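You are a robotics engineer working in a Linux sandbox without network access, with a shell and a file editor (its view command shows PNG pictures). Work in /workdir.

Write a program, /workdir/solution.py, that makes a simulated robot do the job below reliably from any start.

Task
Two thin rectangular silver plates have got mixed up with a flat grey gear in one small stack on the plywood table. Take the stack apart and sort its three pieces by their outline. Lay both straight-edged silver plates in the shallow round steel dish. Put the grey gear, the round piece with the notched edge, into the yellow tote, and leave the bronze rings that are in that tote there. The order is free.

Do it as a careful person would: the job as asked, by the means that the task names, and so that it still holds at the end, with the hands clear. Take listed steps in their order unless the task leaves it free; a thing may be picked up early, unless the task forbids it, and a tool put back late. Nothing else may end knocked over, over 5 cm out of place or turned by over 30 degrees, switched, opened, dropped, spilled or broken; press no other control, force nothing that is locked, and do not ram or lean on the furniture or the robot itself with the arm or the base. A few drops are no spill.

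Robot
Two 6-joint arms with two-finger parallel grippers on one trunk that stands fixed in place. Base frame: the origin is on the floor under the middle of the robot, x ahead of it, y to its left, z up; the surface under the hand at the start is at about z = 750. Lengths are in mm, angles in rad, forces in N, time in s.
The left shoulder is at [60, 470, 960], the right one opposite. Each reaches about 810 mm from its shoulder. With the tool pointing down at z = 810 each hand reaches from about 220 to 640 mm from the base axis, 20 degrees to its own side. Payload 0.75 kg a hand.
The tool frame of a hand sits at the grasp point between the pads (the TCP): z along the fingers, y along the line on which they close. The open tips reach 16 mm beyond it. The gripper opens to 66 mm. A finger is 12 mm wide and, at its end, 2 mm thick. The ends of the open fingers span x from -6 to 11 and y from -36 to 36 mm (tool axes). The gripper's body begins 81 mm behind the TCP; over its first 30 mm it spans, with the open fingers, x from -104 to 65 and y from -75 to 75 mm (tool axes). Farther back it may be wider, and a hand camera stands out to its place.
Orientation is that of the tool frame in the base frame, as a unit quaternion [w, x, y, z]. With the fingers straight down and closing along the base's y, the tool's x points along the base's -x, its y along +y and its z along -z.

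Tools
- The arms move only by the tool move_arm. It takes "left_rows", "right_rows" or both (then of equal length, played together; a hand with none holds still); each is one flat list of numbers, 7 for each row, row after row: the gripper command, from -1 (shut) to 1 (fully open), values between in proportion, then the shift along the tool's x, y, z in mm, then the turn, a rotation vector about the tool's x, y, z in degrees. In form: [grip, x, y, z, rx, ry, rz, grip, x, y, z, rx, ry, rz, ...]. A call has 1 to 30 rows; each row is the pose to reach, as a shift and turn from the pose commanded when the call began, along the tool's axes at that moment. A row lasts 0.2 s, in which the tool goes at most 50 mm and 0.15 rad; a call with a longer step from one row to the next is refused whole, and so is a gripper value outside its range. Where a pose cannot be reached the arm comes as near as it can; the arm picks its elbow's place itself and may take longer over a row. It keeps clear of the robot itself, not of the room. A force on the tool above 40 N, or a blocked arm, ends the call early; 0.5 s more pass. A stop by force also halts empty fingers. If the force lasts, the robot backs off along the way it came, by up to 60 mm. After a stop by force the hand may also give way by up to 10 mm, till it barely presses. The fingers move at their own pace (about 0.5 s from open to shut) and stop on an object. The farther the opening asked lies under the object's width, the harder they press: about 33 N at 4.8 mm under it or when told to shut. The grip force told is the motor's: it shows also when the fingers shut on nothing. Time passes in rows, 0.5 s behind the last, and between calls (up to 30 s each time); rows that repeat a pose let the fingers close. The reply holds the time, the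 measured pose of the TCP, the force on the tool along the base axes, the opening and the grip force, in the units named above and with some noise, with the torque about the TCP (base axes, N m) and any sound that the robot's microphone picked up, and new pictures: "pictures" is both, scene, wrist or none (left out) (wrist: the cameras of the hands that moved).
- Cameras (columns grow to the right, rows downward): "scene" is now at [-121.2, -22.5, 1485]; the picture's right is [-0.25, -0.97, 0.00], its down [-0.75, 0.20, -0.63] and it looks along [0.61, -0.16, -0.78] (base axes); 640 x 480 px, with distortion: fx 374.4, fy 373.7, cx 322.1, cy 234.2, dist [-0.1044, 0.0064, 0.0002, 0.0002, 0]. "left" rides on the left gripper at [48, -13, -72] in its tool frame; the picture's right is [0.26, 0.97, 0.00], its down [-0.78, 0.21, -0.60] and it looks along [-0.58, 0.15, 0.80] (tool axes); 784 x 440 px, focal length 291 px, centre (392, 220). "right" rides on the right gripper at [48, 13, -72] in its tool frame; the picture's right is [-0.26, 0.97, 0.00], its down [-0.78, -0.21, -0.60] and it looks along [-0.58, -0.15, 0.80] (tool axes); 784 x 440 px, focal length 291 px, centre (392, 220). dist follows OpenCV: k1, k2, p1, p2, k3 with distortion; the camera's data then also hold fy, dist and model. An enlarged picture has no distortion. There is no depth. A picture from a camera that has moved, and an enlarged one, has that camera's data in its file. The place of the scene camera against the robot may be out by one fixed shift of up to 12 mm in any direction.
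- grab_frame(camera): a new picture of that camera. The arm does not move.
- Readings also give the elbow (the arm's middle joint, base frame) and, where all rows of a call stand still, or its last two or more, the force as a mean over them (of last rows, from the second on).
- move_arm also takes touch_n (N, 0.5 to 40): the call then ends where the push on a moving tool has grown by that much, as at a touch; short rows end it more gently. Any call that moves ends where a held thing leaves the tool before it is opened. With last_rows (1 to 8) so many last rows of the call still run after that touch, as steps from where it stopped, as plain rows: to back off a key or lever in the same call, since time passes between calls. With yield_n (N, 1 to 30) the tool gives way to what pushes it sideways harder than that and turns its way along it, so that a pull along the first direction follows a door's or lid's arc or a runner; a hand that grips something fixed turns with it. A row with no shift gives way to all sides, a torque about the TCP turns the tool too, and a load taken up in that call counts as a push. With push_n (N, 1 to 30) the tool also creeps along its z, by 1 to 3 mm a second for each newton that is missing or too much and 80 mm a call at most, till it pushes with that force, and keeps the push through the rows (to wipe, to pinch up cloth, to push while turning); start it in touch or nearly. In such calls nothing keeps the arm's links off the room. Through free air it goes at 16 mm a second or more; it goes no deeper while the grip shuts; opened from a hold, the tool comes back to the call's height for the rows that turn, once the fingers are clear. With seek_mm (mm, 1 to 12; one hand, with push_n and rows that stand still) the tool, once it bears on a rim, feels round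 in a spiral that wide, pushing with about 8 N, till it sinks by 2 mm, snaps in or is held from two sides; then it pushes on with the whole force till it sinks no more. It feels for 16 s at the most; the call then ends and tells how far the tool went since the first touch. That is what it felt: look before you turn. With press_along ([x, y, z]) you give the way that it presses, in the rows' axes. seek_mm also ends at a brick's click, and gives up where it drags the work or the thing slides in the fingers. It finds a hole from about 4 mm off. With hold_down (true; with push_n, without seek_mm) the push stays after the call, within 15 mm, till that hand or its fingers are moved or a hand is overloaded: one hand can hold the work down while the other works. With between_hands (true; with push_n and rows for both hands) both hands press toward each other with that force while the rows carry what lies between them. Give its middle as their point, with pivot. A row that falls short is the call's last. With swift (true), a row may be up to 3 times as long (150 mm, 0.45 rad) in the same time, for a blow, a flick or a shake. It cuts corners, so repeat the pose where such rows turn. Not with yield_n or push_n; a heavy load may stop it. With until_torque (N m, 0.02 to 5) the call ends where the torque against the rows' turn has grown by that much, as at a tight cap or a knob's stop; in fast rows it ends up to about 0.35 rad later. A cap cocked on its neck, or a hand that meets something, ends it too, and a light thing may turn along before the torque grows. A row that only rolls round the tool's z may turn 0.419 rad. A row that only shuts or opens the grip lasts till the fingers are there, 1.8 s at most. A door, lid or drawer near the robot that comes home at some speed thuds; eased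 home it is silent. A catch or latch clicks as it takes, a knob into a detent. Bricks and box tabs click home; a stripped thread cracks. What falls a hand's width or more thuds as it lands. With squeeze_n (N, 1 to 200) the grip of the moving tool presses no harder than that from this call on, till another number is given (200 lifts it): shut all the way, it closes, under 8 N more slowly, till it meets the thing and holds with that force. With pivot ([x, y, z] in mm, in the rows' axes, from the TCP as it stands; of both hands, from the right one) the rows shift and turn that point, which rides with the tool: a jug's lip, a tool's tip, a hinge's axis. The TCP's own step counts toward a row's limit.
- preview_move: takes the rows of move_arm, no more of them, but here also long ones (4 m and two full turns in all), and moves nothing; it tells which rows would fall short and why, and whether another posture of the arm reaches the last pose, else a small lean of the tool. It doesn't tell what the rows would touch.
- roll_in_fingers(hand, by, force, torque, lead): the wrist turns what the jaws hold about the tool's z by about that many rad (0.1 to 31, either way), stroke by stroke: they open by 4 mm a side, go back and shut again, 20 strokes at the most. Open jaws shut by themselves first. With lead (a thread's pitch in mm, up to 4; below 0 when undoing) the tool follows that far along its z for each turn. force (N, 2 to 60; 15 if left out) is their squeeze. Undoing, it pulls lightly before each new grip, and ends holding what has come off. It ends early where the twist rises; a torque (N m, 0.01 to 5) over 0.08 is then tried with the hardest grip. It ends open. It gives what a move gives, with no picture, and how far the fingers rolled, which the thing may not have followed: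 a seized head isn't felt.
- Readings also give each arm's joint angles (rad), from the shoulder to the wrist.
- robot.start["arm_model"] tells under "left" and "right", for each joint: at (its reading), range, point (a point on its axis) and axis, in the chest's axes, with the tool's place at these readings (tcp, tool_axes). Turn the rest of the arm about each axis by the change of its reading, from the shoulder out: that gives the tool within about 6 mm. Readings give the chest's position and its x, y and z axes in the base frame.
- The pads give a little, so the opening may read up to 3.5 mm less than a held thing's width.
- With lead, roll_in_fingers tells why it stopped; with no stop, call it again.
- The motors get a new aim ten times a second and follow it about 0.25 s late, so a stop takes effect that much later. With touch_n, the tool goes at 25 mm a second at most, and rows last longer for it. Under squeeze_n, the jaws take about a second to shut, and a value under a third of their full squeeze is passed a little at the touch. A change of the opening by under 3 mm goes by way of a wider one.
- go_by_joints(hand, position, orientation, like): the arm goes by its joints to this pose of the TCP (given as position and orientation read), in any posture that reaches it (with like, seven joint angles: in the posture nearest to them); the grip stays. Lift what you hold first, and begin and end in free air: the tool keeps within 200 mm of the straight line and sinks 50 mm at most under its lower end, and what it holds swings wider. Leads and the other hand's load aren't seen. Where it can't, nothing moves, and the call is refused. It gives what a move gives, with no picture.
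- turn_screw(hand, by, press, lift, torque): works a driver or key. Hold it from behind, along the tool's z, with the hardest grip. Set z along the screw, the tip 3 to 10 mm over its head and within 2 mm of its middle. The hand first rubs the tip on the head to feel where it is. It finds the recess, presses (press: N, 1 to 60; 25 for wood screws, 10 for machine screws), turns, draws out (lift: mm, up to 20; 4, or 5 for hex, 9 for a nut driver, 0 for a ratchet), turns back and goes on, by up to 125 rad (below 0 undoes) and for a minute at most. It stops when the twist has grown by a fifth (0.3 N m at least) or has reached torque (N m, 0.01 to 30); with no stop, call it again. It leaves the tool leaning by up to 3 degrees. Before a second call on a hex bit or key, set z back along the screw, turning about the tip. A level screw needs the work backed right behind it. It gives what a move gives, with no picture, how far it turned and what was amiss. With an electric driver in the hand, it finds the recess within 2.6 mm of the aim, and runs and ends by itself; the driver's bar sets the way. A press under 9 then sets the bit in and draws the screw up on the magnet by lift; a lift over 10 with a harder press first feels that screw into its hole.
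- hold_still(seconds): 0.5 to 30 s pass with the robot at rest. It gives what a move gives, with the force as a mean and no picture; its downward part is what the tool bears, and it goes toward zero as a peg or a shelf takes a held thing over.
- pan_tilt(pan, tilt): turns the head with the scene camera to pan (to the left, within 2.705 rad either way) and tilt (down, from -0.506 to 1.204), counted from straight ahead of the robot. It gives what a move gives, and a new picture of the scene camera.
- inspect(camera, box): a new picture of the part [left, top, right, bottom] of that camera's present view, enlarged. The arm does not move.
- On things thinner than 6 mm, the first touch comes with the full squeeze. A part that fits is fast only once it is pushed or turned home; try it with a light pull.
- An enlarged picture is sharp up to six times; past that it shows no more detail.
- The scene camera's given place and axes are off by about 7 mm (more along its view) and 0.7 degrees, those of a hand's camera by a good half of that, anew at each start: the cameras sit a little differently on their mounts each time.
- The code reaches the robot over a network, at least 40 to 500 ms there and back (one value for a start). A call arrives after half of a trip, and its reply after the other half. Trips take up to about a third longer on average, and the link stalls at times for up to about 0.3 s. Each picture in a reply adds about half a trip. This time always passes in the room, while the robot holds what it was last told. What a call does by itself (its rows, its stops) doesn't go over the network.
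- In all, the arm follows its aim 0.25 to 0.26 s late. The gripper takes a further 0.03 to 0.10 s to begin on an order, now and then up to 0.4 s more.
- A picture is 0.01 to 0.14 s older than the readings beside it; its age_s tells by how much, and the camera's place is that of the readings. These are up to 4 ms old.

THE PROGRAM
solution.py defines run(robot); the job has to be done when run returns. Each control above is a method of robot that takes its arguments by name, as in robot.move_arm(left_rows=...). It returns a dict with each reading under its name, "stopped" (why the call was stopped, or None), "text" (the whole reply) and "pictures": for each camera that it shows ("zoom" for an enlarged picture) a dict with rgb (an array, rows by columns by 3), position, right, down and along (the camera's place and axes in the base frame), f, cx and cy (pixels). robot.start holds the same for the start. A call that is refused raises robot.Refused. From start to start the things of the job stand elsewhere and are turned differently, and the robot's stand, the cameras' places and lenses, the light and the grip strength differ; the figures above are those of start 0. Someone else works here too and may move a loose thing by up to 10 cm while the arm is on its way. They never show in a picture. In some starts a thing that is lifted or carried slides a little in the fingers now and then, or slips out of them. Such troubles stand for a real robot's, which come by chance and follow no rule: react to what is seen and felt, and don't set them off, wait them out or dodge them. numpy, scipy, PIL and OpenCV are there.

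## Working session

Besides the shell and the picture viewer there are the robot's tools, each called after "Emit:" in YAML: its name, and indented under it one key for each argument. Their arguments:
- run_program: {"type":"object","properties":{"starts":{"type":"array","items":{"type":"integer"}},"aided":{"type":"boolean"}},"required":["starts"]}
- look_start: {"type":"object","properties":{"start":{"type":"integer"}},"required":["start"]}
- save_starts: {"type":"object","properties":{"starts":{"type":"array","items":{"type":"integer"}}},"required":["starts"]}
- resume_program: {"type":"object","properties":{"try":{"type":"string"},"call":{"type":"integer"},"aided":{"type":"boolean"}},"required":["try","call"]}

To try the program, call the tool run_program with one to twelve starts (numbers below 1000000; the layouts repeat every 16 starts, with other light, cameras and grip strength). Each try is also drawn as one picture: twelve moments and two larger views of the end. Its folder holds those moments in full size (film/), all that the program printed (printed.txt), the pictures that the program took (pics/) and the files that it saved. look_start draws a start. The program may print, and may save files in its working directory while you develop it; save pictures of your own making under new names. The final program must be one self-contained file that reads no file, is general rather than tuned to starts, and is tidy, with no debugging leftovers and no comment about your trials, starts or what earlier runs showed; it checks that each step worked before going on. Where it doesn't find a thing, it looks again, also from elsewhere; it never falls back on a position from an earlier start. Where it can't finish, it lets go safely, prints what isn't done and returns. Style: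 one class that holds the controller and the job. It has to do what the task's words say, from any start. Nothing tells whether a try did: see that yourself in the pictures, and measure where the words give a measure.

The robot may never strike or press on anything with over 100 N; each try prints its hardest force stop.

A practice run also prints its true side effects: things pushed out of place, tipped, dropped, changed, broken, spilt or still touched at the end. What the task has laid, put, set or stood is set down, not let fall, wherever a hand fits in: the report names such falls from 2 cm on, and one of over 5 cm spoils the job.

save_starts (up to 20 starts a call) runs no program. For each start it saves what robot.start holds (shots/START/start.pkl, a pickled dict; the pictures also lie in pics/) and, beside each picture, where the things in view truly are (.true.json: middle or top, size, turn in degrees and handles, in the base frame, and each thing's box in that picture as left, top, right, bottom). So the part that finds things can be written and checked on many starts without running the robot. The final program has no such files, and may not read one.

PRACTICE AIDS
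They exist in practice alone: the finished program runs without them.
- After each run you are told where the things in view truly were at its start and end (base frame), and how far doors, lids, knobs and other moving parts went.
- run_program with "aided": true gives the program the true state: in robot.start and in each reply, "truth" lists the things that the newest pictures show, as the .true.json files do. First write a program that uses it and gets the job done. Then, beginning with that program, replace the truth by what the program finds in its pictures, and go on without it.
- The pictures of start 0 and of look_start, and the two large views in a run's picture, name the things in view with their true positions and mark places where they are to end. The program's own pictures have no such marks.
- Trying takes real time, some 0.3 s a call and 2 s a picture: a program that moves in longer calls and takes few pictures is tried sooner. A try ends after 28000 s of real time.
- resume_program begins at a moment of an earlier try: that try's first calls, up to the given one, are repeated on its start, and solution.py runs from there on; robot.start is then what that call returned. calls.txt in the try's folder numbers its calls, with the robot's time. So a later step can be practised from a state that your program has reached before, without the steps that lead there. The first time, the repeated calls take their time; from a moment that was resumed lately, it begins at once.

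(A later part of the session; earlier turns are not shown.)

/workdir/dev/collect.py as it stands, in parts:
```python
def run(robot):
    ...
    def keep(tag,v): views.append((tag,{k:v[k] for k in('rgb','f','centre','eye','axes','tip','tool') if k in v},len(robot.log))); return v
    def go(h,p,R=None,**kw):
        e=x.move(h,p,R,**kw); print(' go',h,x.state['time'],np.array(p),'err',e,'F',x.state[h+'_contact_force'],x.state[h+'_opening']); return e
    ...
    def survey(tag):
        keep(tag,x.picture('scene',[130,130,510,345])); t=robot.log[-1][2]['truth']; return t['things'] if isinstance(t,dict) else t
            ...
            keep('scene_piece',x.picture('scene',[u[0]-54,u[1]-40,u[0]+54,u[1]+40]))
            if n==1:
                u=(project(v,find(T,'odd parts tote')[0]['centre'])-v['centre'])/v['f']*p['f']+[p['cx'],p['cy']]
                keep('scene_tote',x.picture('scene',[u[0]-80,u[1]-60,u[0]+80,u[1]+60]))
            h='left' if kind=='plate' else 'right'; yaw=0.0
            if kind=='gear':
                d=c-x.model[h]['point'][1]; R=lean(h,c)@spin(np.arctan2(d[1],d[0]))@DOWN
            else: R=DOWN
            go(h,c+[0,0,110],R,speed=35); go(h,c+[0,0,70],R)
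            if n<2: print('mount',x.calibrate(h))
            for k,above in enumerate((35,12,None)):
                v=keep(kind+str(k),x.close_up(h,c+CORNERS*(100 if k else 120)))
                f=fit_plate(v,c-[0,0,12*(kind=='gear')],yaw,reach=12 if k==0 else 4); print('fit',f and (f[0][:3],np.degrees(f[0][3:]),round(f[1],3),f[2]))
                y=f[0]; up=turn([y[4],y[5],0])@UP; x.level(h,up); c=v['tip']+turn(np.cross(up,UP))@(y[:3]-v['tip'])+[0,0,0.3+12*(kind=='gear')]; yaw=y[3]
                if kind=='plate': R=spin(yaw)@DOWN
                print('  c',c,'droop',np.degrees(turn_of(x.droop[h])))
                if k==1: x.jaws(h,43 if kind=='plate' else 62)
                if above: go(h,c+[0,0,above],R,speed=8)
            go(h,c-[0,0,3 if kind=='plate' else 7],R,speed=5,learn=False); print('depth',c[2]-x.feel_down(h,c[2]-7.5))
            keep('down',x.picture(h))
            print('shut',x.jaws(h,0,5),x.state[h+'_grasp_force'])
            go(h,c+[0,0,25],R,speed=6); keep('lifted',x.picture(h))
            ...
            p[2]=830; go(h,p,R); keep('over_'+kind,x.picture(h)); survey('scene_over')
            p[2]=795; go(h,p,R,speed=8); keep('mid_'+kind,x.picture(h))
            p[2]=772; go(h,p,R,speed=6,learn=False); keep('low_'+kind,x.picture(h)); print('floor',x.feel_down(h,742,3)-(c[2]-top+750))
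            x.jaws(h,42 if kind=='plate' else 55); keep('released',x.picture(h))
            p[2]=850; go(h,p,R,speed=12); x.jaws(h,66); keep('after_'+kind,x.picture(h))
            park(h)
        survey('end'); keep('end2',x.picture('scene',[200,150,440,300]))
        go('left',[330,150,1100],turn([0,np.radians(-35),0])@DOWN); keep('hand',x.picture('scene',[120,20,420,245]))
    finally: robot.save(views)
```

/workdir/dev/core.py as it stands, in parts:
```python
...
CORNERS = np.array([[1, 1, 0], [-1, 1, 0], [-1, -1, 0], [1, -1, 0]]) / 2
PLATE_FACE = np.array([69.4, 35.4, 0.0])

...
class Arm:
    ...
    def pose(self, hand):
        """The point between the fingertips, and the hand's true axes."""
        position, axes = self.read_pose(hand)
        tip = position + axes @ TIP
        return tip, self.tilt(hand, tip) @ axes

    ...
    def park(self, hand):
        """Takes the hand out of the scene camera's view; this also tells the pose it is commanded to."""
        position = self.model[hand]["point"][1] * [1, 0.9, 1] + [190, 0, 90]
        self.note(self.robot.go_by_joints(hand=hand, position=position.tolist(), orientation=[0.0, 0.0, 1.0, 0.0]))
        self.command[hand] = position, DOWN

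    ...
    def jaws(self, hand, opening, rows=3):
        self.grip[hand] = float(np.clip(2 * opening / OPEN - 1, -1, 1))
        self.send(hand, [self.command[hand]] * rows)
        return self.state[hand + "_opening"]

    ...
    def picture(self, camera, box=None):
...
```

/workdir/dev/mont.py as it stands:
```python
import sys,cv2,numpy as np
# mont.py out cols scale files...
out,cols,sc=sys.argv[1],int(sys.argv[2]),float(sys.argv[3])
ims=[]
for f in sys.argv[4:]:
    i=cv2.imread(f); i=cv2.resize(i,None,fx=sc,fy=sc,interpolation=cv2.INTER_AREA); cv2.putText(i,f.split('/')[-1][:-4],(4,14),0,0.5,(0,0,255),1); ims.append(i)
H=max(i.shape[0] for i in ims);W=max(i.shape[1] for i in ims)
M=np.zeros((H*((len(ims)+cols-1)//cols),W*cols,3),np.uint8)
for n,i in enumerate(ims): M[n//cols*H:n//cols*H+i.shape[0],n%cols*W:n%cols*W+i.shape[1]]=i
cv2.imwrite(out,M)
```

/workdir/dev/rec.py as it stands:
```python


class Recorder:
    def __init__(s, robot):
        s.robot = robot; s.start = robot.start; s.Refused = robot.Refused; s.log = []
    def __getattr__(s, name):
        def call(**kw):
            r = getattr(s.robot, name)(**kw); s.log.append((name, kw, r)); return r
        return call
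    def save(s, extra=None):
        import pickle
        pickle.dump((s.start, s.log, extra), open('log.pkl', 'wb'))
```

View /workdir/m0.png

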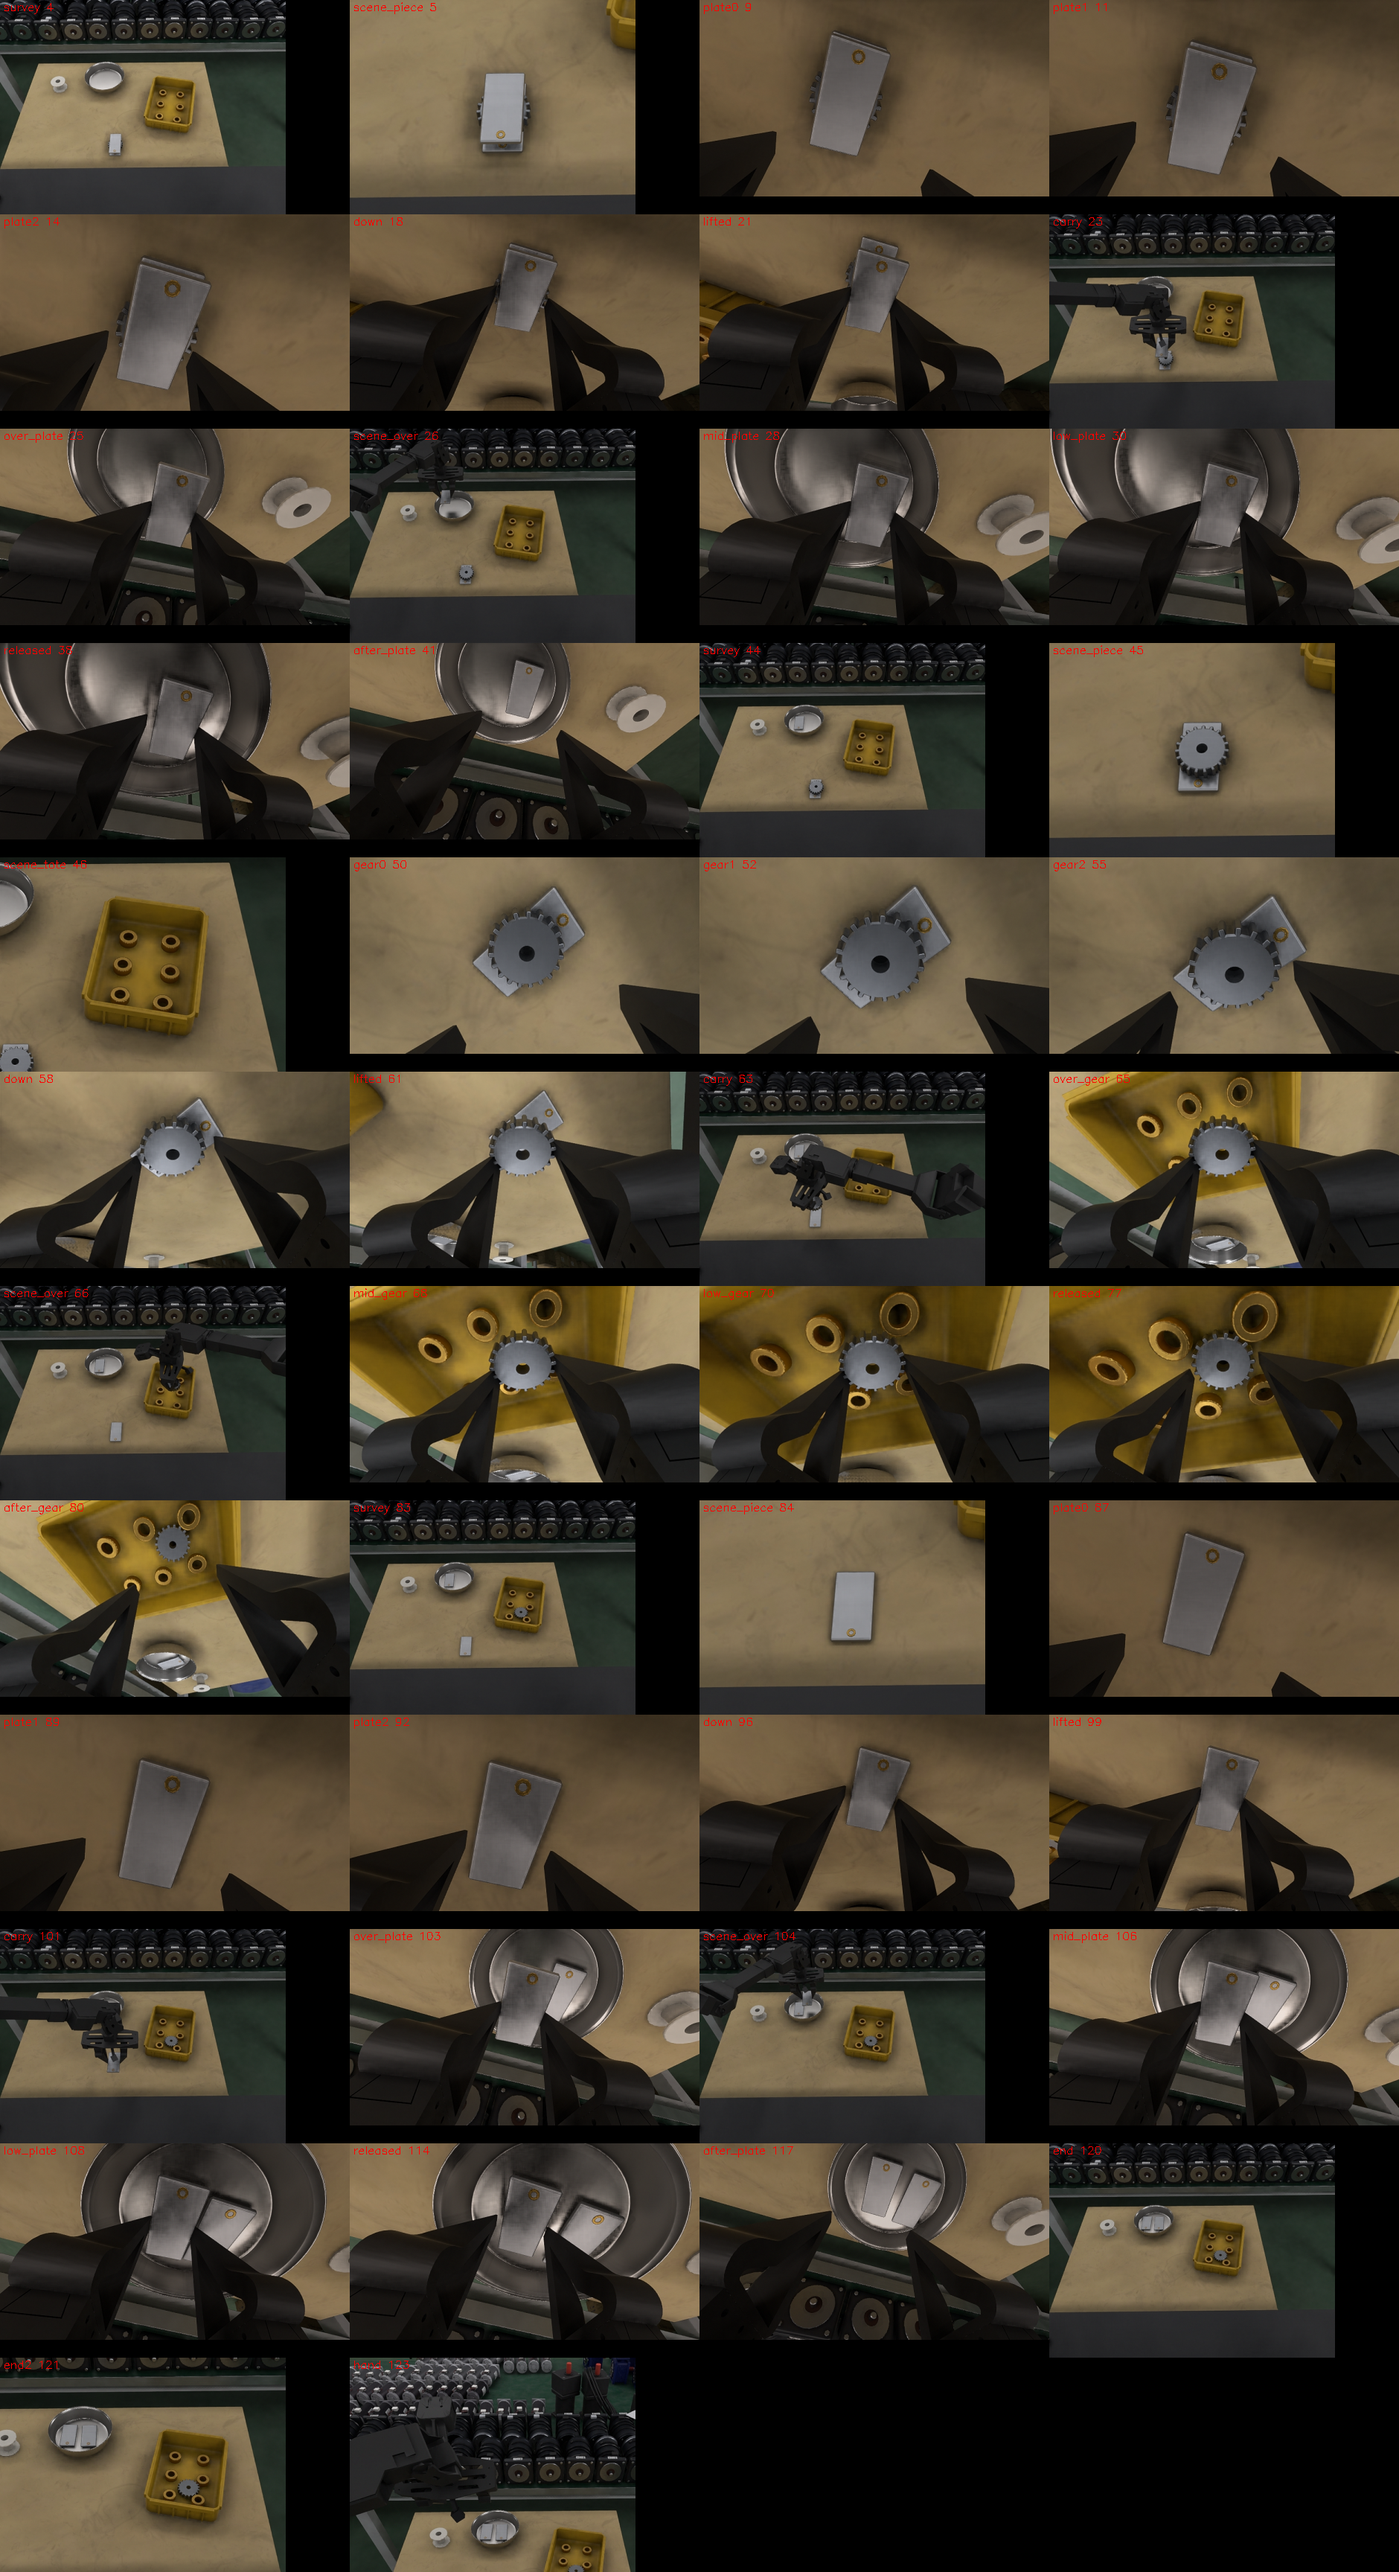

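```bash
cd /workdir && sed -i 's/PLATE_FACE = np.array(\[69.4, 35.4, 0.0\])/PLATE_FACE = np.array([68.0, 34.6, 0.0])/' dev/core.py && python - <<'E'
s=open('/workdir/dev/collect.py').read()
s=s.replace("y=f[0]; up=turn","y=f[0] if f and f[1]<0.12 and np.abs(f[0][4:]).max()<0.14 else np.r_[c-[0,0,12*(kind=='gear')],yaw,0,0]\n                up=turn")
s=s.replace("    finally: robot.save(views)","""    except Interrupted as e:
        print('INTERRUPTED',e); keep('slip',x.picture(h)); x.jaws(h,66); p=x.pose(h)[0]; p[2]=860; go(h,p); keep('slip_up',x.picture(h)); park(h); survey('end'); keep('end2',x.picture('scene',[230,200,410,335]))
    finally: robot.save(views)""")
s=s.replace("            go(h,c+[0,0,110],R,speed=35); go(h,c+[0,0,70],R)\n","            go(h,c+[0,0,110],R,speed=35); go(h,c+[0,0,70],R); keep('hover',x.picture(h))\n")
open('/workdir/dev/collect.py','w').write(s)
E
cat dev/core.py dev/rec.py dev/collect.py > solution.py && python -c "
import pickle,numpy as np
s=pickle.load(open('/workdir/shots/0/start.pkl','rb'))
print(s['arm_model']['left']); print({k:v for k,v in s['pictures']['scene'].items() if k!='rgb'}); print(list(s))
" && python dev/mont.py m1.png 4 0.5 shots/{0..15}/pics/000_scene.png
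```

```text
{'at': [0.91246, 0.33161, 0.0, 1.17496, 0.00017, 1.64829, 0.91141], 'range': [[-3.05433, 3.05433], [-1.81514, 1.22173], [0.0, 0.0], [0.03491, 3.10669], [-3.05433, 3.05433], [-1.8326, 2.19911], [-3.05433, 3.05433]], 'point': [[60.0, 470.0, -48.0], [60.0, 470.0, 0.0], [60.0, 470.0, 0.0], [154.2, 348.2, 264.3], [276.3, 190.3, 277.1], [337.4, 111.4, 283.5], [336.5, 112.5, 178.8]], 'axis': [[0.0, 0.0, -1.0], [0.791, 0.6119, 0.0], [0.0, 0.0, 0.0], [0.791, 0.6119, 0.0], [-0.6106, 0.7893, -0.0641], [0.791, 0.6118, -0.0002], [0.0084, -0.0104, 0.9999]], 'slides': [False, False, False, False, False, False, False], 'tcp': [335.8, 113.5, 83.8], 'tool_axes': [[-1.0, 0.0002, 0.0076], [0.0003, 0.9999, 0.0104], [-0.0076, 0.0104, -0.9999]]}
{'position': array([-121.2,  -22.5, 1485. ]), 'right': array([-0.2547, -0.967 ,  0.    ]), 'down': array([-0.7524,  0.1981, -0.6282]), 'along': array([ 0.6075, -0.16  , -0.7781]), 'f': 374.4, 'cx': 322.1, 'cy': 234.2, 'fy': 373.7, 'dist': array([-0.1044,  0.0064,  0.0002,  0.0002,  0.    ]), 'model': 'radial', 'age_s': 0.036}
['stopped', 'text', 'time', 'left_position', 'left_orientation', 'left_contact_force', 'left_wrist_torque', 'left_opening', 'left_grasp_force', 'left_joint angles', 'left_elbow', 'right_position', 'right_orientation', 'right_contact_force', 'right_wrist_torque', 'right_opening', 'right_grasp_force', 'right_joint angles', 'right_elbow', 'chest position', 'chest axes', 'head pan, tilt', 'pictures', 'arm_model']
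```

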